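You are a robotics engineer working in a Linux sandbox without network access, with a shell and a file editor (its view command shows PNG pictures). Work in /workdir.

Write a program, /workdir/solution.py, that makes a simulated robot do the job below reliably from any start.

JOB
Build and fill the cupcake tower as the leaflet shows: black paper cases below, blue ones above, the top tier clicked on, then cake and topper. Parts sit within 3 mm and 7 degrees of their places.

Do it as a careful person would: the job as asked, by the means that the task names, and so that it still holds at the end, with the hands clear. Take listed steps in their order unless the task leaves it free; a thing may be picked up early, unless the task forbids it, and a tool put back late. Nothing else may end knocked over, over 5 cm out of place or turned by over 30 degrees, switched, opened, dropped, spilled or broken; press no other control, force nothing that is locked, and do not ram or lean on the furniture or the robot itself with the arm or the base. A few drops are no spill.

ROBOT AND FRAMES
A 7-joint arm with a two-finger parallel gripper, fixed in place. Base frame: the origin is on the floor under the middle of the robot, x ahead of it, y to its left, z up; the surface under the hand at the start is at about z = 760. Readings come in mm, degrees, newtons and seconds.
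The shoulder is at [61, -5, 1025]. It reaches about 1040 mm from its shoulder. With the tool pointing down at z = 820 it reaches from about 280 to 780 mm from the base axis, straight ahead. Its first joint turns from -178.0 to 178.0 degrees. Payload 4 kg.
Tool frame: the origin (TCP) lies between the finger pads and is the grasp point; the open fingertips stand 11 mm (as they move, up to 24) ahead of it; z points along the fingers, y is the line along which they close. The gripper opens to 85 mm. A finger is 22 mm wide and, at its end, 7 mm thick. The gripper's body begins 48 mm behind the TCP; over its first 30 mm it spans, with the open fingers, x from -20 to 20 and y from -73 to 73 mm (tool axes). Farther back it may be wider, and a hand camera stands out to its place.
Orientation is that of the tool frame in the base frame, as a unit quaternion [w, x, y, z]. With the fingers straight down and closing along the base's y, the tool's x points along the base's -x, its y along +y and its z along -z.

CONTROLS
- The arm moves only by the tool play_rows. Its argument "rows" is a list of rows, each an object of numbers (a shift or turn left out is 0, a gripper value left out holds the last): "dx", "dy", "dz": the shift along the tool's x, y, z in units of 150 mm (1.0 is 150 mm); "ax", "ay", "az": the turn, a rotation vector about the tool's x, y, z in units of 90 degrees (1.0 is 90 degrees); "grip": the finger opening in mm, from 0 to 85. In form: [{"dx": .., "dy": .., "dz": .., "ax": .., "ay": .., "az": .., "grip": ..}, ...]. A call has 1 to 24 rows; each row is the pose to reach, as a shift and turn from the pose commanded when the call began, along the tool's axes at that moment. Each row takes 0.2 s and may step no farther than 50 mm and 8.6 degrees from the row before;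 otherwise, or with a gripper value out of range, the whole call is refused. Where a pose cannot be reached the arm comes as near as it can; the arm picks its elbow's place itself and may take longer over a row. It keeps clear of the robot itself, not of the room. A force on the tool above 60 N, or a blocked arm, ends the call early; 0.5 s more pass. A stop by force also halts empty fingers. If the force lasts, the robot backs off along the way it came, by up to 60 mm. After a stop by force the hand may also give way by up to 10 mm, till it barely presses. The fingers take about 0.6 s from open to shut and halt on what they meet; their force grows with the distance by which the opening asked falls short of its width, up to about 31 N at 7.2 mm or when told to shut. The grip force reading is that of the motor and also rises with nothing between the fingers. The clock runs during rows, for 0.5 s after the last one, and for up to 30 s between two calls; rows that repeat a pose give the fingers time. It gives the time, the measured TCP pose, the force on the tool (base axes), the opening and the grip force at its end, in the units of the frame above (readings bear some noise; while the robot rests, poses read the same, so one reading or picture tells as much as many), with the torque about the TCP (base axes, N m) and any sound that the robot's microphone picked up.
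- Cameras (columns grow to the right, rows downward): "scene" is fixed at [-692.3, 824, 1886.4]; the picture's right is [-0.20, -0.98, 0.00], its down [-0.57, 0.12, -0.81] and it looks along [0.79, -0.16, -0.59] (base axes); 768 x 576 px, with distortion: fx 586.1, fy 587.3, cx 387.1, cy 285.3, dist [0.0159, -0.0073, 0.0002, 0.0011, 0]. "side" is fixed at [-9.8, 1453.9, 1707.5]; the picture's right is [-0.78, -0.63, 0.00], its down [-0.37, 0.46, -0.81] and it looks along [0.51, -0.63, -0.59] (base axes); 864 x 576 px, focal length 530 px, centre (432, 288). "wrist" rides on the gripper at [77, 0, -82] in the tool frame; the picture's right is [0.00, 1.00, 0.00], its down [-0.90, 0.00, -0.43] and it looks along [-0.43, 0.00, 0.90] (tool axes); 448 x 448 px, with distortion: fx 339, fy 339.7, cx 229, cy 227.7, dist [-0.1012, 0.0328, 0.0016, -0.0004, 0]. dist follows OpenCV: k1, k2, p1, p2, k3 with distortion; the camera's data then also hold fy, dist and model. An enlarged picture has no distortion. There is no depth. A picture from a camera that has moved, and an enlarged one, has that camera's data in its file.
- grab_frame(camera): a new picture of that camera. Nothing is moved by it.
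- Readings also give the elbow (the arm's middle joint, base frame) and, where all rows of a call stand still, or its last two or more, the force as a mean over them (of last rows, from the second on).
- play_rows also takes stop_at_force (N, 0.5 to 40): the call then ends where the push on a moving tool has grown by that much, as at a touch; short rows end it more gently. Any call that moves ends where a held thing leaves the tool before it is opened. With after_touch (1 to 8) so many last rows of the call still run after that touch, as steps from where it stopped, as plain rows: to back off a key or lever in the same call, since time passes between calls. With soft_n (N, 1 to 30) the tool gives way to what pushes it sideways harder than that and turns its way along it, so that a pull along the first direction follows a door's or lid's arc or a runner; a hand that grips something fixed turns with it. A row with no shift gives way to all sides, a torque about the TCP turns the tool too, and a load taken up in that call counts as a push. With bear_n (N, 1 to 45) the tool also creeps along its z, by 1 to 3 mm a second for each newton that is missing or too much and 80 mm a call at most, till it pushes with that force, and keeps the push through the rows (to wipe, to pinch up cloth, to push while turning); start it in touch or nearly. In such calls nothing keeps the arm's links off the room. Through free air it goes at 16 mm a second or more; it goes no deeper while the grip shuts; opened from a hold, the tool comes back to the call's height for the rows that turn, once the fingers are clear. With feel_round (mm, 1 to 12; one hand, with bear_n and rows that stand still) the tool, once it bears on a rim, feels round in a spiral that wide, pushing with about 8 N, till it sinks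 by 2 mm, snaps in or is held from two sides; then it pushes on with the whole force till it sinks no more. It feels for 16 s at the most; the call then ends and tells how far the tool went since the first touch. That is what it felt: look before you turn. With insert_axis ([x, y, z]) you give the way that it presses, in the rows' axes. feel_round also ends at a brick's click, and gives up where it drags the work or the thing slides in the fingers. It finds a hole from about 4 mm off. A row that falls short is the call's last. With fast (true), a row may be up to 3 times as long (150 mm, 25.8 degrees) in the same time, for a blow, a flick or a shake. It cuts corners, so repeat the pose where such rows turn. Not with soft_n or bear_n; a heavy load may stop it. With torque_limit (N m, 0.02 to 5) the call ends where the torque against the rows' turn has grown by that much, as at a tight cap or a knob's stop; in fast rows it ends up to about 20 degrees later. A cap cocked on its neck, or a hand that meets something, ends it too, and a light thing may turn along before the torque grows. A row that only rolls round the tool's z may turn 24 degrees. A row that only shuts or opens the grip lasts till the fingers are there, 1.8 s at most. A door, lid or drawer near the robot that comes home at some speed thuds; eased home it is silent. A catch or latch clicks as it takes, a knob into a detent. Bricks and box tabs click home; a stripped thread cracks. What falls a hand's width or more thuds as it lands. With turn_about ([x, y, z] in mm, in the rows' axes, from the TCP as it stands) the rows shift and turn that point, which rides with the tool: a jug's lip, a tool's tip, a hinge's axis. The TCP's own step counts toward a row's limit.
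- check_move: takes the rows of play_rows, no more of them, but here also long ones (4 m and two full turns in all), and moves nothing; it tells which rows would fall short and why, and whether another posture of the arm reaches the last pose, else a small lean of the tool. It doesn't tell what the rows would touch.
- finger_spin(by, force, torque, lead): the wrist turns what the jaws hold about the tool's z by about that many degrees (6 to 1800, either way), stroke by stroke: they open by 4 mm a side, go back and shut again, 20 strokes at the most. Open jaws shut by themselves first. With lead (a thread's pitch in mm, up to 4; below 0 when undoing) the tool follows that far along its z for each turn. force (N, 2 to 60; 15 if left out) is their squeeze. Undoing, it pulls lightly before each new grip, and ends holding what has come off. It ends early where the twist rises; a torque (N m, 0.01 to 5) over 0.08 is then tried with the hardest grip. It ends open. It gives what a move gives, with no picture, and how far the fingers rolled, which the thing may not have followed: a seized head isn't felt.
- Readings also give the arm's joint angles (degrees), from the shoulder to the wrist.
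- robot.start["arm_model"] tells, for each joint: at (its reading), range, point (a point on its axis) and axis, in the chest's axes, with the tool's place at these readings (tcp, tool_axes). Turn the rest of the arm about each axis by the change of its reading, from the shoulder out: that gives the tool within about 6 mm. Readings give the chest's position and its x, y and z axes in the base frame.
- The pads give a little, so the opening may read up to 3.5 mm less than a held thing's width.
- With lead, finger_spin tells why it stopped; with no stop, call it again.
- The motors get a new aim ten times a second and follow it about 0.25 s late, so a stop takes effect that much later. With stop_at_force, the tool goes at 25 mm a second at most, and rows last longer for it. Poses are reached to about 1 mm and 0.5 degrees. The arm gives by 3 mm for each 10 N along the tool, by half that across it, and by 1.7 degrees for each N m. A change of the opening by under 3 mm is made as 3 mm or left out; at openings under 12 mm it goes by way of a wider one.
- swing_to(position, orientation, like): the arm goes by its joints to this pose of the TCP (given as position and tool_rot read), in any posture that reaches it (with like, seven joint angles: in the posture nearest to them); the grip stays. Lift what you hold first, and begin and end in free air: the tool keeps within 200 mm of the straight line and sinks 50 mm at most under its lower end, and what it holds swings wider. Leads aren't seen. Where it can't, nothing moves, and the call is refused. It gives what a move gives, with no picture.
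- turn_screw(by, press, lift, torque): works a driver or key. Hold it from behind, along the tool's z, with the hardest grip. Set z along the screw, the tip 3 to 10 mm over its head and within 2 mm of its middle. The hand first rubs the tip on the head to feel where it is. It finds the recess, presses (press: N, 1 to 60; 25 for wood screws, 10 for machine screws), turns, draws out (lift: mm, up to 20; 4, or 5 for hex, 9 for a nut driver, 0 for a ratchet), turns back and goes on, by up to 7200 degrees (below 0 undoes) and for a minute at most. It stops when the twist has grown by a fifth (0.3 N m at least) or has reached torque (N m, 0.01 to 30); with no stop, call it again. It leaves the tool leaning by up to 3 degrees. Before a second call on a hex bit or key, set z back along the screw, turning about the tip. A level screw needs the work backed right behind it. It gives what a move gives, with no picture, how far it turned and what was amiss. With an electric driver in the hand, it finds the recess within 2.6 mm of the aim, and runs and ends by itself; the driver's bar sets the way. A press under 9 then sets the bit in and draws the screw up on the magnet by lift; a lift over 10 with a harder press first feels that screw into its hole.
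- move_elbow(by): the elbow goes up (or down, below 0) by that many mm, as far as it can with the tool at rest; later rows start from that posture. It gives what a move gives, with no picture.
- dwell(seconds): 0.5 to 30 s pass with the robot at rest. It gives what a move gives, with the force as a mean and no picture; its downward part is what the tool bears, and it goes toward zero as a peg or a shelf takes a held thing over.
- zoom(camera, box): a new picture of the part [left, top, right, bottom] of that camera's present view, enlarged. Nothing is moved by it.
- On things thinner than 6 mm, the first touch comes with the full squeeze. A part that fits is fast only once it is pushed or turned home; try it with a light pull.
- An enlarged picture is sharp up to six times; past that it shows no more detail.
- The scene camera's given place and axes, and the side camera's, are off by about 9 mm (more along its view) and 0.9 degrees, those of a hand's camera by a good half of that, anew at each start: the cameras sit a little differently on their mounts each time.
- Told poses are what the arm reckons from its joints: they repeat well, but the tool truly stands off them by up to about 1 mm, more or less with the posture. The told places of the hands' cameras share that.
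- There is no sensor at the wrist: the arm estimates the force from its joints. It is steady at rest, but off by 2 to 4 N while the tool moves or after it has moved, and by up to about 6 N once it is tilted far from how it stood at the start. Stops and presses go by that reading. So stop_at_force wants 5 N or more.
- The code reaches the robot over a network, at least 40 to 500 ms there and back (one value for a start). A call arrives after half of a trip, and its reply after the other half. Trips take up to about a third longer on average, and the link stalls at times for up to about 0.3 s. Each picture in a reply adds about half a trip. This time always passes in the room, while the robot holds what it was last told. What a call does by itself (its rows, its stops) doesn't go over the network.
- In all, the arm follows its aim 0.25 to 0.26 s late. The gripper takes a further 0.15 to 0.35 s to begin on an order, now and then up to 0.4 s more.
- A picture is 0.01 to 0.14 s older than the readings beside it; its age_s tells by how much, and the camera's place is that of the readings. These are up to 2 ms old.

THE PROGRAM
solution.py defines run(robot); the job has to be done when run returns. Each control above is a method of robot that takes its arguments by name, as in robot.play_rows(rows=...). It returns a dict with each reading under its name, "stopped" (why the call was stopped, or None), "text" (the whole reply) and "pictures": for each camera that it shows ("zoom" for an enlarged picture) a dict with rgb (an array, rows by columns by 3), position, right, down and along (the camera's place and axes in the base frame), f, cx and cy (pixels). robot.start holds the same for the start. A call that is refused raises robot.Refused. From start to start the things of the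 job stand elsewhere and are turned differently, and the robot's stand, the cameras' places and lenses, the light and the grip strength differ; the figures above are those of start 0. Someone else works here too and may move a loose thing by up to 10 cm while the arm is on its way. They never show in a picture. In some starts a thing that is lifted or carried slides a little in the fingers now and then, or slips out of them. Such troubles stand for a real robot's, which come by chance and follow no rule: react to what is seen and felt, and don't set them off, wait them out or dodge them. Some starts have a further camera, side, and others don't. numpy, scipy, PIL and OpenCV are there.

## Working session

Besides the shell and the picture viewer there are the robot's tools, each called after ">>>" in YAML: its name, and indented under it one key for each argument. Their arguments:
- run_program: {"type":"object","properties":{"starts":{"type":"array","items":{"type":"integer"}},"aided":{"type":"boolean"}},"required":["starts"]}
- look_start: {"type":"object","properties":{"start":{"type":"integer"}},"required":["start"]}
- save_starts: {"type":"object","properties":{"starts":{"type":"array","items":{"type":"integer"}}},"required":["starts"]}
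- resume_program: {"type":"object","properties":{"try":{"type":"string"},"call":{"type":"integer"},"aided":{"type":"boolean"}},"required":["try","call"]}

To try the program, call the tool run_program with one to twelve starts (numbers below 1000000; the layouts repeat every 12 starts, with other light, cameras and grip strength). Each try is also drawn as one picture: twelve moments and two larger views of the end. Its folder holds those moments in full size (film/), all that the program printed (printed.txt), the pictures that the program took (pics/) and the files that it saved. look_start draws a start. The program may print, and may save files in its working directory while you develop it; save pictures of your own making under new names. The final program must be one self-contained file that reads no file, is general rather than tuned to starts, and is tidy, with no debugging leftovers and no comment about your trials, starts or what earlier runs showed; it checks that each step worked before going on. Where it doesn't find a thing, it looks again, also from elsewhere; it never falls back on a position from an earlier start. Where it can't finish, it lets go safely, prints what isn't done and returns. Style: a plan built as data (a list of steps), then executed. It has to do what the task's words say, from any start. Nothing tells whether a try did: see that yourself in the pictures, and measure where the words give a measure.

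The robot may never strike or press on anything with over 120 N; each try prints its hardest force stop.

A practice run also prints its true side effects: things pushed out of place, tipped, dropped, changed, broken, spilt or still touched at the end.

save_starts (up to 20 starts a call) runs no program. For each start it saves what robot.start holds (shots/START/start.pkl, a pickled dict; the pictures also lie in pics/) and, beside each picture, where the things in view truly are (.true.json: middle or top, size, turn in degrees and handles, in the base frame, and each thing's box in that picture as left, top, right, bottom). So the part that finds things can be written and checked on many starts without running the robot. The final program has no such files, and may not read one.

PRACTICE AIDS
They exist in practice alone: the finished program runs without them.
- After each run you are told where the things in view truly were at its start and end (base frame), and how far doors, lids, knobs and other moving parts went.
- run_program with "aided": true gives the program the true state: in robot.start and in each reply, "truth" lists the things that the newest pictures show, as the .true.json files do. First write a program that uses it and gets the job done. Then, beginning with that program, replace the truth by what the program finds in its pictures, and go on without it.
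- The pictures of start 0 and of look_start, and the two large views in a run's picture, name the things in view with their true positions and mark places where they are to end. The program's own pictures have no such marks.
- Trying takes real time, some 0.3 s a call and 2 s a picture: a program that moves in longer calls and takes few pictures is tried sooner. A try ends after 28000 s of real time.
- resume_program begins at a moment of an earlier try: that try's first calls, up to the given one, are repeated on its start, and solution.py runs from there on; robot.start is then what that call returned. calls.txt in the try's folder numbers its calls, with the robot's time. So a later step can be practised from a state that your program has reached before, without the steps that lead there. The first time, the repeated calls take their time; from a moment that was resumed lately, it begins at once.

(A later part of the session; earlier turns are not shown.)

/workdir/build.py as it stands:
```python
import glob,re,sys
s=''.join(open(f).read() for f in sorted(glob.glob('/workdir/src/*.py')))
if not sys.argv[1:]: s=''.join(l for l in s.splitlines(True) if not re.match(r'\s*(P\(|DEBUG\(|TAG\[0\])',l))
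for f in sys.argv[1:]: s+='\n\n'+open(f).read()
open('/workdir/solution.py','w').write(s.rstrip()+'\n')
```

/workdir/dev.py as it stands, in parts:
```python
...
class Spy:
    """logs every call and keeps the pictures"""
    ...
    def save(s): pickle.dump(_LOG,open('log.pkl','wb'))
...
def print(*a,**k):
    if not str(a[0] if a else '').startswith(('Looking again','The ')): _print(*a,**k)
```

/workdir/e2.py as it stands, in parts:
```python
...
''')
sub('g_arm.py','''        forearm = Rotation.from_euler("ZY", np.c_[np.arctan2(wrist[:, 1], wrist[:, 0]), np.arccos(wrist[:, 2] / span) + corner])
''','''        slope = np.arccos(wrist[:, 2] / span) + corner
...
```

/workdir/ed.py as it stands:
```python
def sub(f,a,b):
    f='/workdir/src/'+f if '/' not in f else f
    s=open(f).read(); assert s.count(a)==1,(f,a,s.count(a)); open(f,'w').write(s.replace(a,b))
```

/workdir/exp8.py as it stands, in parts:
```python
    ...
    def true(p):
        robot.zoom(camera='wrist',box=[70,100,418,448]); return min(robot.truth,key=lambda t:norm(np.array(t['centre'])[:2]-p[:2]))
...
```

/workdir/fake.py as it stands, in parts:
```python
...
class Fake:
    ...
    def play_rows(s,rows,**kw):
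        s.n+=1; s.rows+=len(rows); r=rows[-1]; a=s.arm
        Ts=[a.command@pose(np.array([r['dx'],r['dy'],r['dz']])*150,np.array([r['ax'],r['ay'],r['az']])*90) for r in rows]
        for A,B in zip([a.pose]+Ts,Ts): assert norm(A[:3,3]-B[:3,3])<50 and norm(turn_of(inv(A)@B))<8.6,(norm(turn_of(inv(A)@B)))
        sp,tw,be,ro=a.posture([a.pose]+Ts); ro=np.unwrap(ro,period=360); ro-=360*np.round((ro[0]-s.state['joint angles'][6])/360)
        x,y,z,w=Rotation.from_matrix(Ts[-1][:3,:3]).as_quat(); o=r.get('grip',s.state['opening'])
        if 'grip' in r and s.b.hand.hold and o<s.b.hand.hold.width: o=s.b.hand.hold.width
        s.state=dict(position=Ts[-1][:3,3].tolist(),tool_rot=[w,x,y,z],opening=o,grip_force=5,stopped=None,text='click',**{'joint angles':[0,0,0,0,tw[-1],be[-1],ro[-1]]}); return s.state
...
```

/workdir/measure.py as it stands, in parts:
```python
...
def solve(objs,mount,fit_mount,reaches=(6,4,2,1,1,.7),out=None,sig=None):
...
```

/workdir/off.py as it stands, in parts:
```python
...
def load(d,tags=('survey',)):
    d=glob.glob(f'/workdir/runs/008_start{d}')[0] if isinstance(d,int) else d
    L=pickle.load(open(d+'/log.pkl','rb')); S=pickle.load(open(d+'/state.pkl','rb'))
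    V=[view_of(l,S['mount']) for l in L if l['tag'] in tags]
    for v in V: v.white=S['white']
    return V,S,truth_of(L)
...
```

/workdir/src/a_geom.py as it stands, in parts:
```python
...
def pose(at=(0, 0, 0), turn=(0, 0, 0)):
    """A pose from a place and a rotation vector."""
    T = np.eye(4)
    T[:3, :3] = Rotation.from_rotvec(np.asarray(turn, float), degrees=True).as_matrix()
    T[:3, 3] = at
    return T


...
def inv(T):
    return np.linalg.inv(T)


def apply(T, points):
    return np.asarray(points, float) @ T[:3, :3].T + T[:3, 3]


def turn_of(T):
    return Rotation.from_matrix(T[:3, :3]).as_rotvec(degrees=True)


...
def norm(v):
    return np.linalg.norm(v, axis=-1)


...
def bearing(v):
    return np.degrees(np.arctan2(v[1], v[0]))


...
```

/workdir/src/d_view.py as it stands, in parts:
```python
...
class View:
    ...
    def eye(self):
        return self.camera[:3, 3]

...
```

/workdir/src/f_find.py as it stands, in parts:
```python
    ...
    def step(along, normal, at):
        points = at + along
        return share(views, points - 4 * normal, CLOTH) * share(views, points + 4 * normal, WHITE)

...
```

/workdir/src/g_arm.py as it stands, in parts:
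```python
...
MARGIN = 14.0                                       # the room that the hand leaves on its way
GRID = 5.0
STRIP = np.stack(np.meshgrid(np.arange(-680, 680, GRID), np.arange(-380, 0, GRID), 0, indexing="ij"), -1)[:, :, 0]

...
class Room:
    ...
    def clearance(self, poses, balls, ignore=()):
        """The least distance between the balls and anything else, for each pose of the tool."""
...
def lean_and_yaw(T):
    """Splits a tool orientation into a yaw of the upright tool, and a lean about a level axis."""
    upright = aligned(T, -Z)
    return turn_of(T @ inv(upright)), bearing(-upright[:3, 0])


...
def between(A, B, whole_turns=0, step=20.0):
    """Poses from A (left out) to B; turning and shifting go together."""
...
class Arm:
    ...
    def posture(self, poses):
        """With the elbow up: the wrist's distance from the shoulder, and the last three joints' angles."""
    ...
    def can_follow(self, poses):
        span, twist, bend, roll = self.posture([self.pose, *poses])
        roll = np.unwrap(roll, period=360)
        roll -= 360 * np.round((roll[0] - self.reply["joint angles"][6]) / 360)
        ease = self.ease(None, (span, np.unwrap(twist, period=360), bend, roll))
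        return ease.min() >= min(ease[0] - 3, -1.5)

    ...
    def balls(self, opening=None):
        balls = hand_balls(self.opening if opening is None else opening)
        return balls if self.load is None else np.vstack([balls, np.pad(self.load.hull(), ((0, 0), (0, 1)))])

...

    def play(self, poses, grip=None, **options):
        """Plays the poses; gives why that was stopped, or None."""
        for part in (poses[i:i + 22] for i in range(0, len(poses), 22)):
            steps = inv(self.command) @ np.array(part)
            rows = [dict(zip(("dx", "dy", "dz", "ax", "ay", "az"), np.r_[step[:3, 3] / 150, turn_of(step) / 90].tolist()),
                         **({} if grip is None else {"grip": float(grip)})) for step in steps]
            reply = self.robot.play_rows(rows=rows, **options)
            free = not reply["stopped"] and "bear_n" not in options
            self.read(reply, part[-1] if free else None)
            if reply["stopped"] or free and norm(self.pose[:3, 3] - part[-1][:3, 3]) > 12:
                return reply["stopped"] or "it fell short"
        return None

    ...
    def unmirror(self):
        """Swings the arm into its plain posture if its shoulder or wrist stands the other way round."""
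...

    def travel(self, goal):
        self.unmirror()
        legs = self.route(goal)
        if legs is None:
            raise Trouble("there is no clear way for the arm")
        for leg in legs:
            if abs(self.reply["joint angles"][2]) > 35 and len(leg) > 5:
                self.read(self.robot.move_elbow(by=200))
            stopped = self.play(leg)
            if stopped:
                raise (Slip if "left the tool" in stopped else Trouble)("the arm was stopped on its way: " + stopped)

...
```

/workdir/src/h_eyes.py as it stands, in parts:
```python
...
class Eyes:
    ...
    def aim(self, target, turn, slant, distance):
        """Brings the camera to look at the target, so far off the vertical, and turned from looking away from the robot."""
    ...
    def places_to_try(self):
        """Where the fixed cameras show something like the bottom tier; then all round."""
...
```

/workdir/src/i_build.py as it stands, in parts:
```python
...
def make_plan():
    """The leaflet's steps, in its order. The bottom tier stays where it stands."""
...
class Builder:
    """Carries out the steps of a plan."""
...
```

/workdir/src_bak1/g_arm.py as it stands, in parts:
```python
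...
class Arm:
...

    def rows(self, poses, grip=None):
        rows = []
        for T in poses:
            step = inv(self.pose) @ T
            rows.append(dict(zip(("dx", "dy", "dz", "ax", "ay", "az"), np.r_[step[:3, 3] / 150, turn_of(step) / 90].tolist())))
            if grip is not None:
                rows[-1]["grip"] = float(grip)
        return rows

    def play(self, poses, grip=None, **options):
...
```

```bash
cd /workdir && ls shots/519 shots/519/pics runs/056_start519 && cat o78.py && python3 - <<'E'
import pickle
s=pickle.load(open('shots/519/start.pkl','rb'))
for k,v in s.items():
    if k!='pictures': print(k, str(v)[:1500])
E
head -c 2500 runs/056_start519/calls.txt; cat dev.py
```

```text
runs/056_start519:
calls.txt
film
film.png
log.pkl
log.txt
pics
printed.txt
snaps.pkl
solution.py
state.pkl

shots/519:
pics
start.pkl

shots/519/pics:
000_scene.json
000_scene.png
000_scene.true.json
000_side.json
000_side.png
000_side.true.json
000_wrist.json
000_wrist.png
000_wrist.true.json
import pickle,glob,numpy as np
R={}
for d in glob.glob('shots/*'):
    s=pickle.load(open(d+'/start.pkl','rb')); R[int(d[6:])]=(np.array(s['joint angles']),np.array(s['position']),np.array(s['elbow']),np.array(s['chest position']),s['tool_rot'])
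J=np.array([r[0] for r in R.values()])
print(np.percentile(J,[0,2,10,50,90,98,100],axis=0).round())
print('pos',np.percentile([r[1] for r in R.values()],[0,50,100],axis=0).round(),'chest',np.percentile([r[3] for r in R.values()],[0,50,100],axis=0).round())
for n,(j,p,e,c,q) in sorted(R.items()):
    toward=np.degrees(np.arctan2(p[1],p[0]-61))
    if abs(j[2])>60 or abs((j[0]-toward+180)%360-180)>50 or j[5]<20 or e[2]<1250 or j[1]<0 or abs(j[4])>60: print(n,j.round(),p.round(),e.round(),c[2],np.round(q,2))
s=pickle.load(open('shots/519/start.pkl','rb')); print(s['arm_model']['range'])
stopped None
text clock: 0.0
position: [2.8, 376.4, 1058.7]
tool_rot: [0.0, 0.0, 1.0, 0.0]
ft_force: [0.0, 0.0, 0.0]
ft_torque: [0.0, 0.0, 0.0]
opening: 85.2
grip_force: 0.1
joint angles: [97.0, 10.2, -1.8, 92.8, 0.3, 77.0, 81.2]
elbow: [56.2, 75.0, 1438.9]
chest position: [0.0, 0.0, 1024.7]
chest axes: [[1.0, 0.0004, 0.0], [-0.0004, 1.0, 0.0], [0.0, 0.0, 1.0]]
clock 0.0
position [2.8, 376.4, 1058.7]
tool_rot [0.0, 0.0, 1.0, 0.0]
ft_force [0.0, 0.0, 0.0]
ft_torque [0.0, 0.0, 0.0]
opening 85.2
grip_force 0.1
joint angles [97.0, 10.2, -1.8, 92.8, 0.3, 77.0, 81.2]
elbow [56.2, 75.0, 1438.9]
chest position [0.0, 0.0, 1024.7]
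chest axes [[1.0, 0.0004, 0.0], [-0.0004, 1.0, 0.0], [0.0, 0.0, 1.0]]
arm_model {'at': [97.0, 10.23, -1.75, 92.77, 0.32, 76.99, 81.17], 'range': [[-175.0, 175.0], [-126.0, 126.0], [-175.0, 175.0], [2.0, 145.0], [-175.0, 175.0], [-117.0, 117.0], [-175.0, 175.0]], 'point': [[60.0, 0.0, -128.4], [65.3, 0.7, 0.0], [67.1, 38.5, 207.0], [56.2, 74.6, 414.1], [18.9, 274.4, 367.3], [2.9, 376.3, 343.4], [2.8, 376.3, 176.0]], 'axis': [[0.0, 0.0, 1.0], [-0.9925, -0.1219, 0.0], [0.0217, -0.1763, -0.9841], [-0.9884, -0.1517, 0.0054], [0.149, -0.9629, 0.2249], [-0.9882, -0.153, 0.0], [0.0, -0.0001, 1.0]], 'slides': [False, False, False, False, False, False, False], 'tcp': [2.7, 376.4, 33.9], 'tool_axes': [[-1.0, 0.0006, 0.0], [0.0006, 1.0, 0.0001], [0.0, 0.0001, -1.0]]}
1 0.1 s zoom
2 1.8 s play_rows
3 1.9 s zoom
4 3.5 s play_rows
5 3.6 s zoom
6 5.2 s play_rows
7 5.3 s zoom
8 6.9 s play_rows
# ---- development helpers (not part of the final program)
import pickle, time as _time
_LOG=[]
def P(*a):
    with open('log.txt','a') as f: f.write(' '.join(str(x) for x in a)+'\n')
class Spy:
    """logs every call and keeps the pictures"""
    def __init__(s,robot): s._r=robot; s.start=robot.start; s.Refused=robot.Refused; s.state=robot.start; s.truth=robot.start.get('truth'); s.n=0
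    def __getattr__(s,name):
        def call(**kw):
            r=getattr(s._r,name)(**kw); s.n+=1
            if r.get('truth'): s.truth=r['truth']
            if 'position' in r:
                s.state=r
                extra=[l for l in r['text'].split('\n') if l.split(':')[0] not in ('clock','position','tool_rot','ft_force','ft_torque','opening','grip_force','joint angles','elbow','chest position','chest axes') and not l.startswith('joints allow')]
                o={k:v for k,v in kw.items() if k!='rows'}
                g=kw['rows'][-1].get('grip') if 'rows' in kw else None
                P('  #%d'%s.n,name[:4],len(kw.get('rows',[])),'g=%.1f'%g if g is not None else '',o or '',r['clock'],r['position'],'j',[int(round(x)) for x in r['joint angles']],'F',r['ft_force'],'o',r['opening'],r['grip_force'],r['stopped'] or '',extra or '')
            elif r['pictures']:
                pic=list(r['pictures'].values())[0]
                _LOG.append(dict(n=s.n,tag=TAG[0],pic=pic,state={k:v for k,v in s.state.items() if k not in('pictures','truth','arm_model')},truth=r.get('truth')))
                P('  #%d'%s.n,'pic',len(_LOG)-1,TAG[0],kw.get('box'))
            else: P('  #%d'%s.n,name,r['text'][:200])
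            return r
        return call
    def save(s): pickle.dump(_LOG,open('log.pkl','wb'))
TAG=['']
def sh(T): return f'{T[:3,3].round(1)} y{bearing(T[:3,0]):.1f} t{tilt_of(T):.1f}'
def DEBUG(what,name,T,T0,met,rt):
    D=inv(T0)@T; P(what,name[-12:],sh(T),'d',(T[:3,3]-T0[:3,3]).round(1),turn_of(T@inv(T0)).round(1),'met %.2f rate %.2f'%(met,rt))
def dump(b): pickle.dump(dict(mount=b.eyes.mount,white=b.eyes.white,table=b.room.table,cloth=b.room.cloth,things=[(t.kind.name,t.pose) for t in b.room.things]),open('state.pkl','wb'))
KINDS={k.name:k for k in (BOTTOM,MIDDLE,TOP,CAKE,RED_PILLAR,BLUE_PILLAR,TOPPER,CHOCOLATE,VANILLA)}
_SNAPS={}
def snap(b,i):
    """the builder's state before step i, for resume_program"""
    r=b.robot; th=b.room.things
    _SNAPS[i]=dict(n=r.n,mount=b.eyes.mount,white=b.eyes.white,table=b.room.table,level=b.room.level,cloth=None if b.room.cloth is None else b.room.cloth.astype(np.float16),
        things=[(t.kind.name,t.pose,t.seated) for t in th],done=[th.index(s.thing) if s.thing else None for s in b.plan],
        start={k:v for k,v in r.start.items() if k in('arm_model','chest position')},wrist={k:(v if k!='rgb' else v.shape) for k,v in b.eyes.wrist.items()})
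    pickle.dump(_SNAPS,open('snaps.pkl','wb'))
def restore(robot,S):
    robot.start=dict(robot.start,**S['start']); robot.start['pictures']={'wrist':dict(S['wrist'],rgb=np.zeros(S['wrist']['rgb'],np.uint8))}; robot.n=S['n']
    b=Builder(robot,make_plan()); b.eyes.mount,b.eyes.white=S['mount'],S['white']; b.room.table,b.room.level,b.room.cloth=S['table'],S['level'],S['cloth'].astype(float)
    b.room.things=[Thing(KINDS[n],T,s) for n,T,s in S['things']]
    for s,k in zip(b.plan,S['done']): s.thing=None if k is None else b.room.things[k]
    return b
_print=print
def print(*a,**k):
    if not str(a[0] if a else '').startswith(('Looking again','The ')): _print(*a,**k)
```

View /workdir/shots/519/pics/000_scene.png

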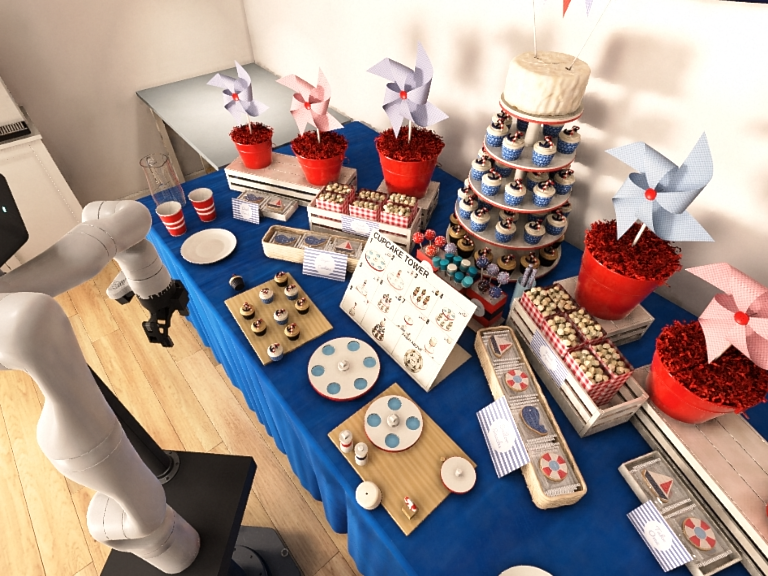

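View /workdir/shots/519/pics/000_side.png

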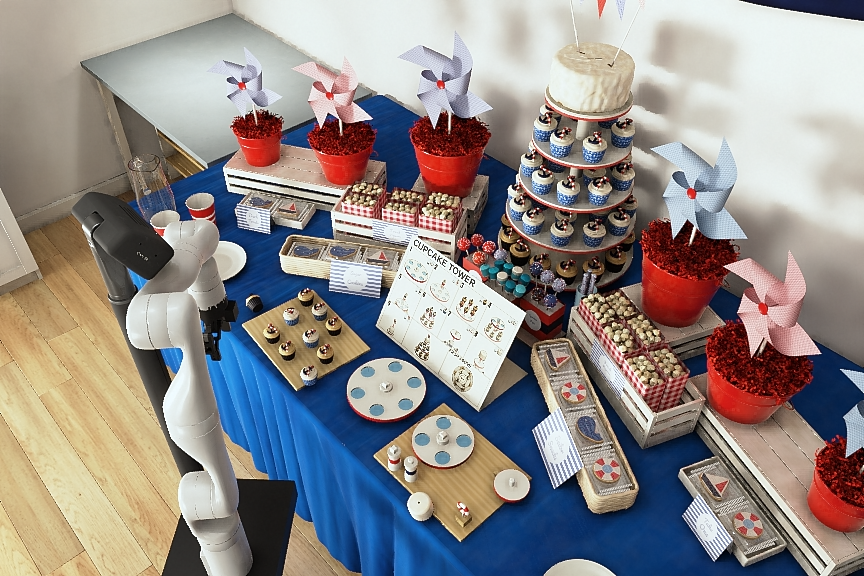

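```bash
cd /workdir && python3 - <<'E'
import pickle,glob,numpy as np
R=[]
for d in glob.glob('shots/*'):
    s=pickle.load(open(d+'/start.pkl','rb')); R.append((int(d[6:]),np.array(s['position']),np.array(s['joint angles']),np.array(s['chest position']),s['tool_rot']))
R.sort(key=lambda r:np.hypot(*r[1][:2]))
for r in R[:25]: print(r[0],r[0]%12,r[1],r[2].round(),r[3],np.round(r[4],2))
print()
R.sort(key=lambda r:r[1][0])
for r in R[:25]: print(r[0],r[0]%12,r[1],r[2].round(),r[3],np.round(r[4],2))
E
cat shots/519/pics/000_scene.true.json | head -c 1500
```

```text
442 10 [  51.2  372.2 1099.5] [90.  8. -2. 88.  0. 84. 89.] [1.0000e-01 1.0000e-01 1.0248e+03] [ 0. -0.  1. -0.]
533 5 [ 120.6  356.  1090.6] [ 80.   7.  -0.  91.   0.  82. 100.] [1.0000e-01 0.0000e+00 1.0249e+03] [-0.  0.  1.  0.]
567 3 [ -70.1  369.4 1071.1] [ 70.  18. -54.  88.  15.  81.  55.] [ 0.0000e+00 -1.0000e-01  1.0247e+03] [0. 0. 1. 0.]
488 8 [  36.2  374.3 1095.1] [92.  9. -1. 88.  0. 83. 86.] [-2.0000e-01  0.0000e+00  1.0249e+03] [ 0.  0.  1. -0.]
544 4 [ -11.5  375.9 1058.9] [93. 11. -9. 92.  2. 77. 78.] [  -0.    -0.  1024.9] [0. 0. 1. 0.]
1258 10 [ 125.3  354.6 1103.4] [ 79.   6.   0.  89.   0.  84. 101.] [-1.0000e-01  0.0000e+00  1.0248e+03] [0. 0. 1. 0.]
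407 11 [  94.3  364.1 1112. ] [83.  7. -2. 87.  0. 86. 95.] [ 0.0000e+00 -1.0000e-01  1.0248e+03] [ 0. -0.  1.  0.]
402 6 [  85.1  366.4 1081.7] [85.  8. -1. 91.  0. 81. 94.] [ 2.0000e-01 -0.0000e+00  1.0249e+03] [0. 0. 1. 0.]
491 11 [ 196.7  320.7 1100.1] [ 66.   5.  -0.  91.   0.  84. 113.] [  -0.     0.  1024.8] [0. 0. 1. 0.]
465 9 [ 286.2  244.2 1116.5] [ 45.   3.  -2.  91.   0.  86. 133.] [2.0000e-01 0.0000e+00 1.0247e+03] [0. 0. 1. 0.]
405 9 [ 110.3  359.7 1101.1] [80.  7. -2. 89.  0. 84. 98.] [-2.0000e-01  0.0000e+00  1.0247e+03] [0. 0. 1. 0.]
566 2 [ 116.8  357.7 1096.9] [79.  7. -2. 90.  0. 83. 99.] [1.0000e-01 2.0000e-01 1.0249e+03] [0. 0. 1. 0.]
516 0 [ 272.8  259.2 1110.6] [ 49.   3.  -1.  92.   0.  85. 130.] [-0.0000e+00  1.0000e-01  1.0247e+03] [0. 0. 1. 0.]
539 11 [ 104.6  361.5 1090.5] [82.  7. -0. 90. -0. 82. 97.] [-1.0000e-01 -1.0000e-01  1.0248e+03] [-0.  0.  1.  0.]
569 5 [ 143.8  347.8 1085.2] [ 75.   6.  -1.  92.   0.  81. 104.] [-1.0000e-01  1.0000e-01  1.0249e+03] [0. 0. 1. 0.]
438 6 [ -83.4  367.  1112.2] [ 75.  17. -50.  81.  13.  88.  56.] [ 1.0000e-01 -0.0000e+00  1.0248e+03] [-0.  0.  1.  0.]
502 10 [  50.4  373.  1110.1] [90.  8. -2. 86.  0. 86. 88.] [2.0000e-01 1.0000e-01 1.0247e+03] [0. 0. 1. 0.]
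3 3 [  44.2  373.8 1115.6] [91.  8. -1. 85.  0. 87. 88.] [-0.0000e+00 -1.0000e-01  1.0247e+03] [0. 0. 1. 0.]
519 3 [   2.8  376.4 1058.7] [97. 10. -2. 93.  0. 77. 81.] [   0.     0.  1024.7] [0. 0. 1. 0.]
498 6 [  -9.7  376.3 1080.4] [94. 10. -8. 89.  1. 81. 78.] [   0.    -0.  1024.8] [ 0. -0.  1.  0.]
527 11 [ 121.5  356.3 1105.8] [ 80.   7.   0.  88.  -0.  85. 100.] [ 2.0000e-01 -0.0000e+00  1.0248e+03] [-0.  0.  1.  0.]
489 9 [ 129.   353.7 1108.5] [ 78.   6.  -1.  88.   0.  85. 101.] [1.0000e-01 0.0000e+00 1.0248e+03] [0. 0. 1. 0.]
1221 9 [  77.7  368.4 1095.4] [86.  8. -2. 89.  0. 83. 93.] [  -0.    -0.  1024.7] [ 0. -0.  1.  0.]
565 1 [ 200.   319.  1111.8] [ 66.   5.  -0.  89.   0.  86. 114.] [1.0000e-01 0.0000e+00 1.0248e+03] [ 0. -0.  1.  0.]
504 0 [  80.1  367.9 1087.5] [87.  8.  0. 90.  0. 82. 93.] [1.0000e-01 1.0000e-01 1.0247e+03] [0. 0. 1. 0.]

423 3 [-101.3  448.6 1009.1] [ 94.  27. -24.  81.  11.  74.  61.] [-1.0000e-01  0.0000e+00  1.0249e+03] [ 0. -0.  1.  0.]
438 6 [ -83.4  367.  1112.2] [ 75.  17. -50.  81.  13.  88.  56.] [ 1.0000e-01 -0.0000e+00  1.0248e+03] [-0.  0.  1.  0.]
567 3 [ -70.1  369.4 1071.1] [ 70.  18. -54.  88.  15.  81.  55.] [ 0.0000e+00 -1.0000e-01  1.0247e+03] [0. 0. 1. 0.]
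540 0 [ -65.2  455.2 1036. ] [ 94.  24. -18.  79.   7.  78.  68.] [1.0000e-01 0.0000e+00 1.0248e+03] [0. 0. 1. 0.]
433 1 [ -34.9  458.7 1043.7] [ 94.  23. -11.  78.   4.  79.  74.] [-2.0000e-01  1.0000e-01  1.0247e+03] [0. 0. 1. 0.]
401 5 [ -26.4  459.1 1012.3] [ 94.  24. -10.  83.   4.  74.  76.] [-1.0000e-01 -1.0000e-01  1.0248e+03] [0. 0. 1. 0.]
509 5 [ -12.7  376.6 1102.3] [95. 10. -7. 85.  1. 85. 78.] [1.0000e-01 0.0000e+00 1.0247e+03] [ 0. -0.  1.  0.]
544 4 [ -11.5  375.9 1058.9] [93. 11. -9. 92.  2. 77. 78.] [  -0.    -0.  1024.9] [0. 0. 1. 0.]
498 6 [  -9.7  376.3 1080.4] [94. 10. -8. 89.  1. 81. 78.] [   0.    -0.  1024.8] [ 0. -0.  1.  0.]
536 8 [  -8.7  459.8 1044.3] [94. 22. -6. 79.  2. 79. 80.] [-1.0000e-01  2.0000e-01  1.0246e+03] [0. 0. 1. 0.]
524 8 [  -8.1  459.4 1014.4] [95. 23. -4. 84.  2. 74. 80.] [-1.0000e-01 -1.0000e-01  1.0248e+03] [0. 0. 1. 0.]
413 5 [  -6.   459.8 1045. ] [95. 22. -4. 79.  1. 79. 81.] [ 2.0000e-01 -1.0000e-01  1.0248e+03] [-0.  0.  1.  0.]
519 3 [   2.8  376.4 1058.7] [97. 10. -2. 93.  0. 77. 81.] [   0.     0.  1024.7] [0. 0. 1. 0.]
521 5 [   7.6  459.8 1036.7] [96. 22. -1. 81.  0. 77. 84.] [1.0000e-01 0.0000e+00 1.0247e+03] [ 0. -0.  1.  0.]
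470 2 [  17.8  454.2 1071.3] [96. 20.  2. 77. -0. 83. 85.] [  -0.     0.  1024.9] [0. 0. 1. 0.]
411 3 [  21.5  462.6 1064.5] [94. 22. -1. 76.  0. 82. 85.] [ 2.0000e-01 -0.0000e+00  1.0248e+03] [ 0.  0.  1. -0.]
526 10 [  25.5  440.4 1036.2] [94. 19. -1. 85.  0. 76. 85.] [  -0.     0.  1024.8] [0. 0. 1. 0.]
488 8 [  36.2  374.3 1095.1] [92.  9. -1. 88.  0. 83. 86.] [-2.0000e-01  0.0000e+00  1.0249e+03] [ 0.  0.  1. -0.]
554 2 [  38.5  457.9 1037.1] [91. 21. -2. 82.  1. 77. 87.] [-1.0000e-01 -2.0000e-01  1.0249e+03] [ 0. -0.  1. -0.]
3 3 [  44.2  373.8 1115.6] [91.  8. -1. 85.  0. 87. 88.] [-0.0000e+00 -1.0000e-01  1.0247e+03] [0. 0. 1. 0.]
502 10 [  50.4  373.  1110.1] [90.  8. -2. 86.  0. 86. 88.] [2.0000e-01 1.0000e-01 1.0247e+03] [0. 0. 1. 0.]
442 10 [  51.2  372.2 1099.5] [90.  8. -2. 88.  0. 84. 89.] [1.0000e-01 1.0000e-01 1.0248e+03] [ 0. -0.  1. -0.]
510 6 [  51.5  373.  1077.7] [91.  9. -0. 91.  0. 80. 89.] [-1.000e-01  1.000e-01  1.025e+03] [0. 0. 1. 0.]
1246 10 [  56.   448.6 1039.1] [89. 20. -2. 83.  1. 77. 89.] [1.0000e-01 0.0000e+00 1.0248e+03] [0. 0. 1. 0.]
550 10 [  56.4  372.7 1095.7] [89.  8. -1. 88.  0. 83. 89.] [ 1.0000e-01 -0.0000e+00  1.0247e+03] [0. 0. 1. 0.]
{"time_s": 0.0, "things": [{"name": "bottom tier", "centre": [366.0, 477.0, 784.0], "size": [208.0, 208.0, 48.0], "yaw": -44.0, "tilt": 0, "foot_top_z": [760.0, 808.0], "box": [308, 337, 380, 401]}, {"name": "mini chocolate cupcake", "centre": [100.0, 807.0, 793.0], "size": [45.0, 45.0, 48.0], "yaw": -84.0, "tilt": 0, "foot_top_z": [769.0, 817.0], "box": [275, 272, 288, 287]}, {"name": "mini chocolate cupcake", "centre": [198.0, 692.0, 793.0], "size": [45.0, 45.0, 48.0], "yaw": -47.0, "tilt": 0, "foot_top_z": [769.0, 817.0], "box": [295, 297, 309, 315]}, {"name": "mini chocolate cupcake", "centre":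 [28.0, 654.0, 793.0], "size": [45.0, 45.0, 48.0], "yaw": 17.0, "tilt": 0, "foot_top_z": [769.0, 817.0], "box": [240, 302, 255, 320]}, {"name": "mini chocolate cupcake", "centre": [190.0, 585.0, 793.0], "size": [45.0, 45.0, 48.0], "yaw": -43.0, "tilt": 0, "foot_top_z": [769.0, 817.0], "box": [284, 323, 300, 340]}, {"name": "mini chocolate cupcake", "centre": [-53.0, 787.0, 781.0], "size": [45.0, 45.0, 48.0], "yaw": -138.0, "tilt": 81, "foot_top_z": [750.0, 813.0], "box": [229, 274, 245, 291]}, {"name": "mini chocolate cupcake", "centre": [83.0, 593.0, 793.0], "size": [45.0, 45.0, 48.0], "yaw": -39.0, "tilt": 0, "foot_top_z": [769.0, 817.0], "box": [251, 319, 266, 336]}, {"name": "mini vanilla cupcake", "centre": [149.0, 749.0, 793.0], "size": [45.0, 45.0, 48.0], "yaw": -72.0, "tilt": 0, "foot_top_z": [769.0, 817.0], "box": [284, 284, 298, 301]}, {"name": "mini vanilla cupcake", "cen
```

```bash
cd /workdir && cat fake.py | head -60; cat exp7.py; python3 - <<'E'
import pickle,numpy as np
s=pickle.load(open('shots/519/start.pkl','rb'))
P=s['pictures']
def ray(c,u,v):
    p=P[c]; d=np.array(p['along'])+(u-p['cx'])/p['f']*np.array(p['right'])+(v-p['cy'])/p['f']*np.array(p['down']); return np.array(p['position']),d/np.linalg.norm(d)
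def tri(a,b):
    A=0;B=0
    for o,d in (ray('scene',*a),ray('side',*b)):
        M=np.eye(3)-np.outer(d,d); A=A+M;B=B+M@o
    return np.linalg.solve(A,B)
print(P['scene']['position'],P['side']['position'])
print('tcp',tri((160,335),(215,350)))
o,d=ray('scene',160,463)
for z in (600,700,800,850,900): print(z,o+d*(z-o[2])/d[2])
print('head',tri((5,210),(140,240)))
o,d=ray('side',120,290); 
for z in (1200,1300,1400): print(z,o+d*(z-o[2])/d[2])
E
```

```text
# offline planning test: a robot that follows rows exactly, eyes that always agree
from off import *
import off
class Fake:
    Refused=KeyError
    def __init__(s,start): s.start=start; s.n=0; s.rows=0; s.state=dict(start); s.arm=None
    def play_rows(s,rows,**kw):
        s.n+=1; s.rows+=len(rows); r=rows[-1]; a=s.arm
        Ts=[a.command@pose(np.array([r['dx'],r['dy'],r['dz']])*150,np.array([r['ax'],r['ay'],r['az']])*90) for r in rows]
        for A,B in zip([a.pose]+Ts,Ts): assert norm(A[:3,3]-B[:3,3])<50 and norm(turn_of(inv(A)@B))<8.6,(norm(turn_of(inv(A)@B)))
        sp,tw,be,ro=a.posture([a.pose]+Ts); ro=np.unwrap(ro,period=360); ro-=360*np.round((ro[0]-s.state['joint angles'][6])/360)
        x,y,z,w=Rotation.from_matrix(Ts[-1][:3,:3]).as_quat(); o=r.get('grip',s.state['opening'])
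        if 'grip' in r and s.b.hand.hold and o<s.b.hand.hold.width: o=s.b.hand.hold.width
        s.state=dict(position=Ts[-1][:3,3].tolist(),tool_rot=[w,x,y,z],opening=o,grip_force=5,stopped=None,text='click',**{'joint angles':[0,0,0,0,tw[-1],be[-1],ro[-1]]}); return s.state
    def __getattr__(s,k): return lambda **kw:s.state
def setup(st):
    S=pickle.load(open(f'runs/008_start{st}/found.pkl','rb')); start=pickle.load(open(f'shots/{st%12}/start.pkl','rb'))
    f=Fake(start); plan=make_plan(); b=Builder(f,plan); f.arm=b.arm; f.b=b
    b.room.table,b.room.cloth,b.room.level=S['table'],S['cloth'],S['table'][2,3]
    bare=S['cloth']>0; b.room.cloth=np.where(bare,S['cloth'],GRID*(.5-distance_transform_edt(~bare)))
    b.room.things=[Thing(KINDS[n],T) for n,T in S['things']]; plan[0].thing=b.room.things[0]; plan[0].thing.seated=True
    b.eyes.view=lambda *a,**k:type('V',(),dict(eye=(b.arm.pose@LENS)[:3,3])); b.eyes.measure=b.eyes.inspect=lambda *a,**k:True; b.hand.look_at_load=lambda *a:[]; b.eyes.measure_slide=b.hand.sees_load=lambda:True
    return f,plan,b
if __name__=='__main__':
  for st in map(int,sys.argv[1:]):
    f,plan,b=setup(st); t0=time.time(); o=[]
    pk=b.hand.pick
    def spy(thing,seats,joint):
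        t=tilt_of(thing.pose); pk(thing,seats,joint); o.append(('[park t%d>%d]'%(t,tilt_of(seats[0])) if joint is TABLE else '[t%d]'%t if t>9 else '')+"%d"%(180-tilt_of(b.arm.load.pose))+("x" if thing.kind is TOPPER and b.hand.hold.width>20 else ""))
    b.hand.pick=spy; rl=b.hand.release
    def spy2(seat):
        if norm(seat[:2,3]-b.room.things[0].pose[:2,3])>100: o.append('<d%d z%d y%d>'%(norm(seat[:3,3]-b.hand.origin[:3,3]),*apply(inv(b.room.table),seat[:3,3])[[2,1]].round()))
        return rl(seat)
    b.hand.release=spy2
    for step in plan[1:]:
        try: b.judge(step,b.put(step,True),*FAIR_FIT); assert step.thing
        except Trouble as e:
            o.append(str(e)); b.arm.load=None; t=Thing(step.kind,b.seats(step)[0],True); step.thing=t; b.room.things.append(t)
    print(st,f.n,f.rows,'%.0fs'%(time.time()-t0),' '.join(o),flush=True)
SKIP=(); RESUME=None; LAST=99
def run(robot):
    robot=Spy(robot)
    if RESUME:
        import base64,zlib
        first,S=pickle.loads(zlib.decompress(base64.b64decode(RESUME))); b=restore(robot,S); dump(b)
    else: first,b=0,Builder(robot,make_plan())
    try:
        for i,step in enumerate(b.plan):
            if i<first or i in SKIP or i>LAST: continue
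            snap(b,i); P('=== step',i,step.kind.name,'call',robot.n); f=b.carry_out(step)
            if i==0: dump(b)
            if f: b.hand.let_go(); P('FAILED',f); print('FAILED',i,f); break
        else: print('DONE')
    finally: robot.save()
[ 529.3 -199.4 1849.4] [ 532.3 -775.  2330.1]
tcp [  28.64979025  296.86208911 1139.30864293]
600 [-161.09309328  239.69701429  600.        ]
700 [-105.83512199  204.55238372  700.        ]
800 [-50.57715071 169.40775316 800.        ]
850 [-22.94816506 151.83543787 850.        ]
900 [  4.68082058 134.26312259 900.        ]
head [  -9.48757059  224.03766964 1504.31761194]
1200 [-194.11044854  403.80553133 1200.        ]
1300 [-129.8320264   299.49568872 1300.        ]
1400 [ -65.55360427  195.18584611 1400.        ]
```

```bash
cd /workdir && cat > o81.py <<'E'
from fake import *
for st in map(int,sys.argv[1:]):
    start=pickle.load(open(f'shots/{st}/start.pkl','rb'))
    import json
    tier=[t for t in json.load(open(f'shots/{st}/pics/000_scene.true.json'))['things'] if t['name']=='bottom tier'][0]['centre']
    f=Fake(start); b=Builder(f,make_plan()); f.arm=b.arm; f.b=b
    pl=b.arm.play
    def play(poses,*a,**k):
        print('leg',len(poses))
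        sp,tw,be,ro=b.arm.posture(poses)
        for T,r in zip(poses,ro): print('  ',T[:3,3].round(),'yaw %.0f'%lean_and_yaw(T)[1],lean_and_yaw(T)[0].round(),'wrist',apply(T,-Z*b.arm.hand).round(),'roll %.0f'%r)
        return pl(poses,*a,**k)
    b.arm.play=play
    print(st,start['position'],tier)
    b.eyes.aim(np.array([tier[0],tier[1],788.]),-70,25,420)
E
python3 o81.py 519 488; grep -l "robot's body" runs/*/log.txt | head -30; grep -c "robot's body" runs/*/log.txt | grep -v ':0'
```

```text
519 [2.8, 376.4, 1058.7] [366.0, 477.0, 784.0]
leg 10
   [  29.  389. 1061.] yaw -1 [ 0.  0. -0.] wrist [  29.  389. 1371.] roll 84
   [  56.  401. 1064.] yaw -3 [ 0.  0. -0.] wrist [  56.  401. 1374.] roll 87
   [  82.  413. 1067.] yaw -4 [ 0.  0. -0.] wrist [  83.  413. 1376.] roll 89
   [ 109.  426. 1070.] yaw -5 [ 0.  0. -0.] wrist [ 110.  425. 1379.] roll 92
   [ 135.  438. 1072.] yaw -6 [ 0.  0. -0.] wrist [ 136.  438. 1382.] roll 94
   [ 161.  450. 1075.] yaw -8 [ 0.  0. -0.] wrist [ 163.  450. 1385.] roll 95
   [ 188.  462. 1078.] yaw -9 [ 0.  0. -0.] wrist [ 190.  462. 1387.] roll 97
   [ 214.  475. 1081.] yaw -10 [ 0.  0. -0.] wrist [ 216.  474. 1390.] roll 98
   [ 241.  487. 1083.] yaw -11 [ 0.  0. -0.] wrist [ 243.  486. 1393.] roll 99
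   [ 267.  499. 1086.] yaw -13 [ 0.  0. -0.] wrist [ 270.  499. 1396.] roll 100
488 [36.2, 374.3, 1095.1] [444.0, 476.0, 784.0]
leg 11
   [  65.  387. 1094.] yaw -2 [-0.  0. -0.] wrist [  65.  387. 1404.] roll 89
   [  93.  399. 1093.] yaw -3 [-0.  0. -0.] wrist [  93.  399. 1403.] roll 91
   [ 121.  411. 1093.] yaw -5 [-0.  0. -0.] wrist [ 122.  411. 1402.] roll 93
   [ 150.  423. 1092.] yaw -7 [-0.  0. -0.] wrist [ 151.  423. 1401.] roll 95
   [ 178.  435. 1091.] yaw -9 [ 0.  0. -0.] wrist [ 179.  435. 1401.] roll 97
   [ 206.  448. 1090.] yaw -10 [ 0.  0. -0.] wrist [ 208.  447. 1400.] roll 98
   [ 235.  460. 1089.] yaw -12 [ 0.  0. -0.] wrist [ 236.  460. 1399.] roll 99
   [ 263.  472. 1089.] yaw -14 [ 0.  0. -0.] wrist [ 265.  472. 1398.] roll 100
   [ 292.  484. 1088.] yaw -15 [ 0.  0. -0.] wrist [ 293.  484. 1397.] roll 100
   [ 320.  497. 1087.] yaw -17 [ 0.  0. -0.] wrist [ 322.  496. 1396.] roll 101
   [ 348.  509. 1086.] yaw -19 [ 0.  0. -0.] wrist [ 351.  508. 1396.] roll 101
runs/036_start63/log.txt
runs/056_start519/log.txt
runs/036_start63/log.txt:2
runs/056_start519/log.txt:9
```

View /workdir/start0/pics/000_scene.png

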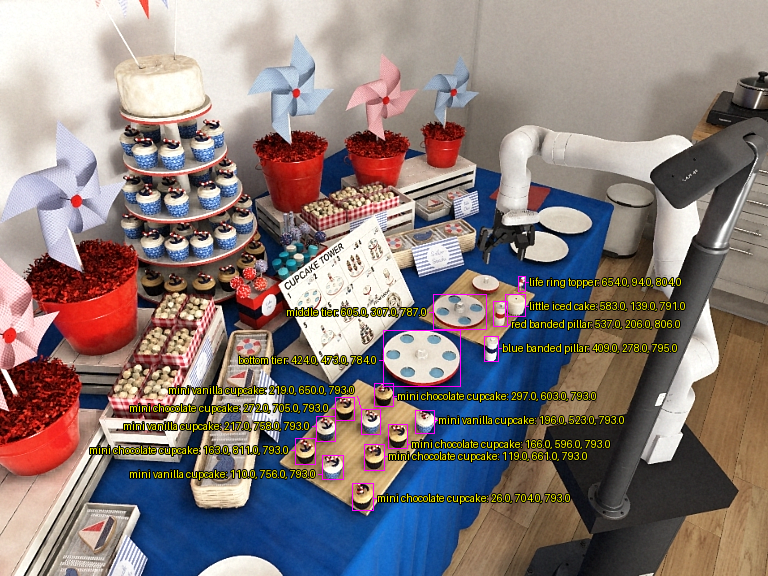

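```bash
cd /workdir && grep -B3 -A3 "robot's body" runs/036_start63/log.txt | cut -c1-520; cat > exp18.py <<'E'
def run(robot):
    robot=Spy(robot); b=Builder(robot,make_plan()); arm=b.arm
    def rows(poses):
        steps = inv(arm.command) @ np.array(poses)
        return [dict(zip(("dx", "dy", "dz", "ax", "ay", "az"), np.r_[step[:3, 3] / 150, turn_of(step) / 90].tolist())) for step in steps]
    for d in ([1,0,0],[-1,0,0],[0,1,0],[0,-1,0],[0,0,1],[0,0,-1],[.9,.4,0],[.7,0,-.7],[0,.7,-.7],[.6,.6,-.5]):
        for s in (10,30,48):
            r=robot._r.check_move(rows=rows([pose(np.array(d)*s*k)@arm.command for k in (1,2,3)]))
            print(d,s,r['text'][:330].replace('\n',' | '))
    print(list(r.keys()))
    robot.save()
E
python3 build.py dev.py exp18.py
```

```text
  #354 play 3   829.3 [109.0, 569.5, 934.3] j [95, 36, 32, 85, -42, 62, -93] F [-0.8, 1.5, -0.6] o 57.2 0.1  
  #355 pic 104 load [172, 172, 288, 288]
measure a black case [ 66.  642.4 785.4] y-66.4 t81.1 d [ 1.2 -1.6 -1.1] [5.3 1.9 0.8] met 0.87 rate 0.76
  #356 play 20   834.6 [50.2, 583.8, 934.5] j [97, 33, -3, 86, 22, 49, -127] F [1.0, 2.1, 0.1] o 57.2 0.0 stopped in row 10: the arm was blocked (arm near the robot's body); the commanded pose is now the measured one ['stops so far: 1', "stopped in row 10: the arm was blocked (arm near the robot's body); the commanded pose is now the measured one"]
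TROUBLE the arm was stopped on its way: stopped in row 10: the arm was blocked (arm near the robot's body); the commanded pose is now the measured one
  #357 play 14   838.2 [426.7, 361.4, 1027.4] j [40, 27, 3, 75, -11, 76, -98] F [1.3, 0.8, 0.1] o 57.2 0.1  ['stops so far: 1']
  #358 pic 105 recover [0, 0, 448, 448]
  #359 play 22   843.7 [325.2, 427.2, 1026.6] j [43, 26, -24, 79, 12, 73, -2] F [0.9, 1.1, 0.8] o 57.2 0.2  ['stops so far: 1']
```

>>> run_program:
  starts: [519]

```text
start 519: the program ran to its end; ended at 3 s after 30 calls; force stops 0; side effects: none; picture: runs/057_start519/film.png
truly, at the start (base frame, mm): bottom tier middle [366.0, 477.0, 784.0], turned -44.0 degrees; mini chocolate cupcake middle [100.0, 807.0, 793.0], turned -84.0 degrees; mini chocolate cupcake middle [198.0, 692.0, 793.0], turned -47.0 degrees; mini chocolate cupcake middle [28.0, 654.0, 793.0], turned 17.0 degrees; mini chocolate cupcake middle [190.0, 585.0, 793.0], turned -43.0 degrees; mini chocolate cupcake middle [-53.0, 787.0, 781.0], turned -138.0 degrees; mini chocolate cupcake middle [83.0, 593.0, 793.0], turned -39.0 degrees; mini vanilla cupcake middle [149.0, 749.0, 793.0], turned -72.0 degrees; mini vanilla cupcake middle [70.0, 727.0, 793.0], turned -153.0 degrees; mini vanilla cupcake middle [141.0, 642.0, 793.0], turned -68.0 degrees; mini vanilla cupcake middle [157.0, 508.0, 793.0], turned -52.0 degrees; red banded pillar middle [406.0, 250.0, 806.0], turned 46.0 degrees; blue banded pillar middle [448.0, 222.0, 804.0], turned -45.0 degrees; middle tier middle [521.0, 323.0, 787.0], turned -45.0 degrees; little iced cake middle [475.0, 132.0, 788.0], turned 95.0 degrees; life ring topper middle [573.0, 111.0, 804.0], turned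 -45.0 degrees
truly, at the end (base frame, mm): bottom tier middle [366.0, 477.0, 784.0], turned -44.0 degrees; mini chocolate cupcake middle [100.0, 807.0, 793.0], turned -84.0 degrees; mini chocolate cupcake middle [198.0, 692.0, 793.0], turned -47.0 degrees; mini chocolate cupcake middle [28.0, 654.0, 793.0], turned 17.0 degrees; mini chocolate cupcake middle [190.0, 585.0, 793.0], turned -43.0 degrees; mini chocolate cupcake middle [-53.0, 787.0, 781.0], turned -138.0 degrees; mini chocolate cupcake middle [83.0, 593.0, 793.0], turned -39.0 degrees; mini vanilla cupcake middle [149.0, 749.0, 793.0], turned -72.0 degrees; mini vanilla cupcake middle [70.0, 727.0, 793.0], turned -153.0 degrees; mini vanilla cupcake middle [141.0, 642.0, 793.0], turned -68.0 degrees; mini vanilla cupcake middle [157.0, 508.0, 793.0], turned -52.0 degrees; red banded pillar middle [406.0, 250.0, 806.0], turned 46.0 degrees; blue banded pillar middle [448.0, 222.0, 804.0], turned -45.0 degrees; middle tier middle [521.0, 323.0, 787.0], turned -45.0 degrees; little iced cake middle [475.0, 132.0, 788.0], turned 95.0 degrees; life ring topper middle [573.0, 111.0, 804.0], turned -45.0 degrees
row 3 (row 3: the arm would meet the robot's body; short by 9.0 mm and 0.0 degrees; another posture of the arm reaches the last pose)
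[0, 1, 0] 30 would fall short: row 1, 2, 3 (row 1: the arm would meet the robot's body; short by 9.0 mm and 0.0 degrees; another posture of the arm reaches the last pose)
[0, 1, 0] 48 would fall short: row 1, 2, 3 (row 1: the arm would meet the robot's body; short by 27.0 mm and 0.0 degrees; another posture of the arm reaches the last pose)
[0, -1, 0] 10 would fall short: row 1, 2, 3 (row 1: the arm would meet the robot's body; short by 10.0 mm and 0.0 degrees; another posture of the arm reaches the last pose)
[0, -1, 0] 30 would fall short: row 1, 2, 3 (row 1: the arm would meet the robot's body; short by 30.0 mm and 0.0 degrees; another posture of the arm reaches the last pose)
[0, -1, 0] 48 would fall short: row 1, 2, 3 (row 1: the arm would meet the robot's body; short by 48.0 mm and 0.0 degrees; no clear posture reaches the last pose from here; it does with the tool turned by [-15.0, 0.0, 0.0] degrees about the base axes)
[0, 0, 1] 10 would fall short: row 1, 2, 3 (row 1: the arm would meet the robot's body; short by 6.0 mm and 0.0 degrees; another posture of the arm reaches the last pose)
[0, 0, 1] 30 would fall short: row 1, 2, 3 (row 1: the arm would meet the robot's body; short by 26.0 mm and 0.0 degrees; another posture of the arm reaches the last pose)
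[0, 0, 1] 48 would fall short: row 1, 2, 3 (row 1: the arm would meet the robot's body; short by 43.0 mm and 0.0 degrees; another posture of the arm reaches the last pose)
[0, 0, -1] 10 every row is in reach
[0, 0, -1] 30 every row is in reach
[0, 0, -1] 48 would fall short: row 3 (row 3: the arm would meet the robot's body; short by 45.0 mm and 0.0 degrees; another posture of the arm reaches the last pose)
[0.9, 0.4, 0] 10 every row is in reach
[0.9, 0.4, 0] 30 every row is in reach
[0.9, 0.4, 0] 48 would fall short: row 1 (row 1: the arm would meet the robot's body; short by 34.0 mm and 0.0 degrees; another posture of the arm reaches the last pose)
[0.7, 0, -0.7] 10 every row is in reach
[0.7, 0, -0.7] 30 every row is in reach
[0.7, 0, -0.7] 48 every row is in reach
[0, 0.7, -0.7] 10 every row is in reach
[0, 0.7, -0.7] 30 every row is in reach
[0, 0.7, -0.7] 48 every row is in reach
[0.6, 0.6, -0.5] 10 every row is in reach
[0.6, 0.6, -0.5] 30 every row is in reach
[0.6, 0.6, -0.5] 48 every row is in reach
['stopped', 'text', 'every row is in reach', 'pictures']
```

```bash
cd /workdir && cp -r src src_bak8 && python3 - <<'E'
from ed import sub
sub('g_arm.py','''    def play(self, poses, grip=None, **options):
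        """Plays the poses; gives why that was stopped, or None."""
        for part in (poses[i:i + 22] for i in range(0, len(poses), 22)):
            steps = inv(self.command) @ np.array(part)
            rows = [dict(zip(("dx", "dy", "dz", "ax", "ay", "az"), np.r_[step[:3, 3] / 150, turn_of(step) / 90].tolist()),
                         **({} if grip is None else {"grip": float(grip)})) for step in steps]
            reply = self.robot.play_rows(rows=rows, **options)
''','''    def rows(self, poses, grip=None):
        return [dict(zip(("dx", "dy", "dz", "ax", "ay", "az"), np.r_[step[:3, 3] / 150, turn_of(step) / 90].tolist()),
                     **({} if grip is None else {"grip": float(grip)})) for step in inv(self.command) @ np.array(poses)]

    def play(self, poses, grip=None, **options):
        """Plays the poses; gives why that was stopped, or None."""
        for part in (poses[i:i + ROWS] for i in range(0, len(poses), ROWS)):
            reply = self.robot.play_rows(rows=self.rows(part, grip), **options)
''')
sub('g_arm.py','''    def travel(self, goal):
        self.unmirror()
''','''    def meets_mast(self, poses):
        """Whether the arm, where it is beside the mast on the robot's stand, would come too near that."""
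        beside = self.reply["joint angles"][0] > 80 or bearing(self.pose[:3, 3] - self.shoulder) > 80
        return beside and "body" in self.robot.check_move(rows=self.rows(poses[:ROWS]))["text"]

    def sidestep(self):
        """Takes the arm forward, away from the mast; tells whether it could."""
        for shift in ([70, 0, -60], [50, 50, -40], [90, 0, 0], [60, 60, 0], [0, 60, -60]):
            way = between(self.command, pose(shift) @ self.command)
            free = self.can_follow(way) and self.room.clearance(way, self.balls()).min() > 2 * MARGIN
            if free and not self.meets_mast(way) and not self.play(way):
                P('sidestep', shift)
                return True
        return False

    def travel(self, goal, sidesteps=3):
        self.unmirror()
''')
sub('g_arm.py','''            stopped = self.play(leg)
            if stopped:
''','''            if sidesteps and self.meets_mast(leg) and self.sidestep():
                return self.travel(goal, sidesteps - 1)
            stopped = self.play(leg)
            if stopped and "body" in stopped and sidesteps and self.sidestep():
                return self.travel(goal, sidesteps - 1)
            if stopped:
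''')
sub('g_arm.py','''GRID = 5.0
''','''ROWS = 22                                           # poses in one call
GRID = 5.0
''')
E
cat > exp19.py <<'E'
def run(robot):
    robot=Spy(robot); b=Builder(robot,make_plan())
    try:
        place=next(b.eyes.places_to_try())
        b.eyes.aim(place+Z*28,-70,25,420)
        b.eyes.aim(place+Z*28,-90,40,340)
        print('OK')
    except Trouble as e: print('FAIL',e)
    robot.save()
E
python3 build.py dev.py exp19.py
```

```text
(no output)
```

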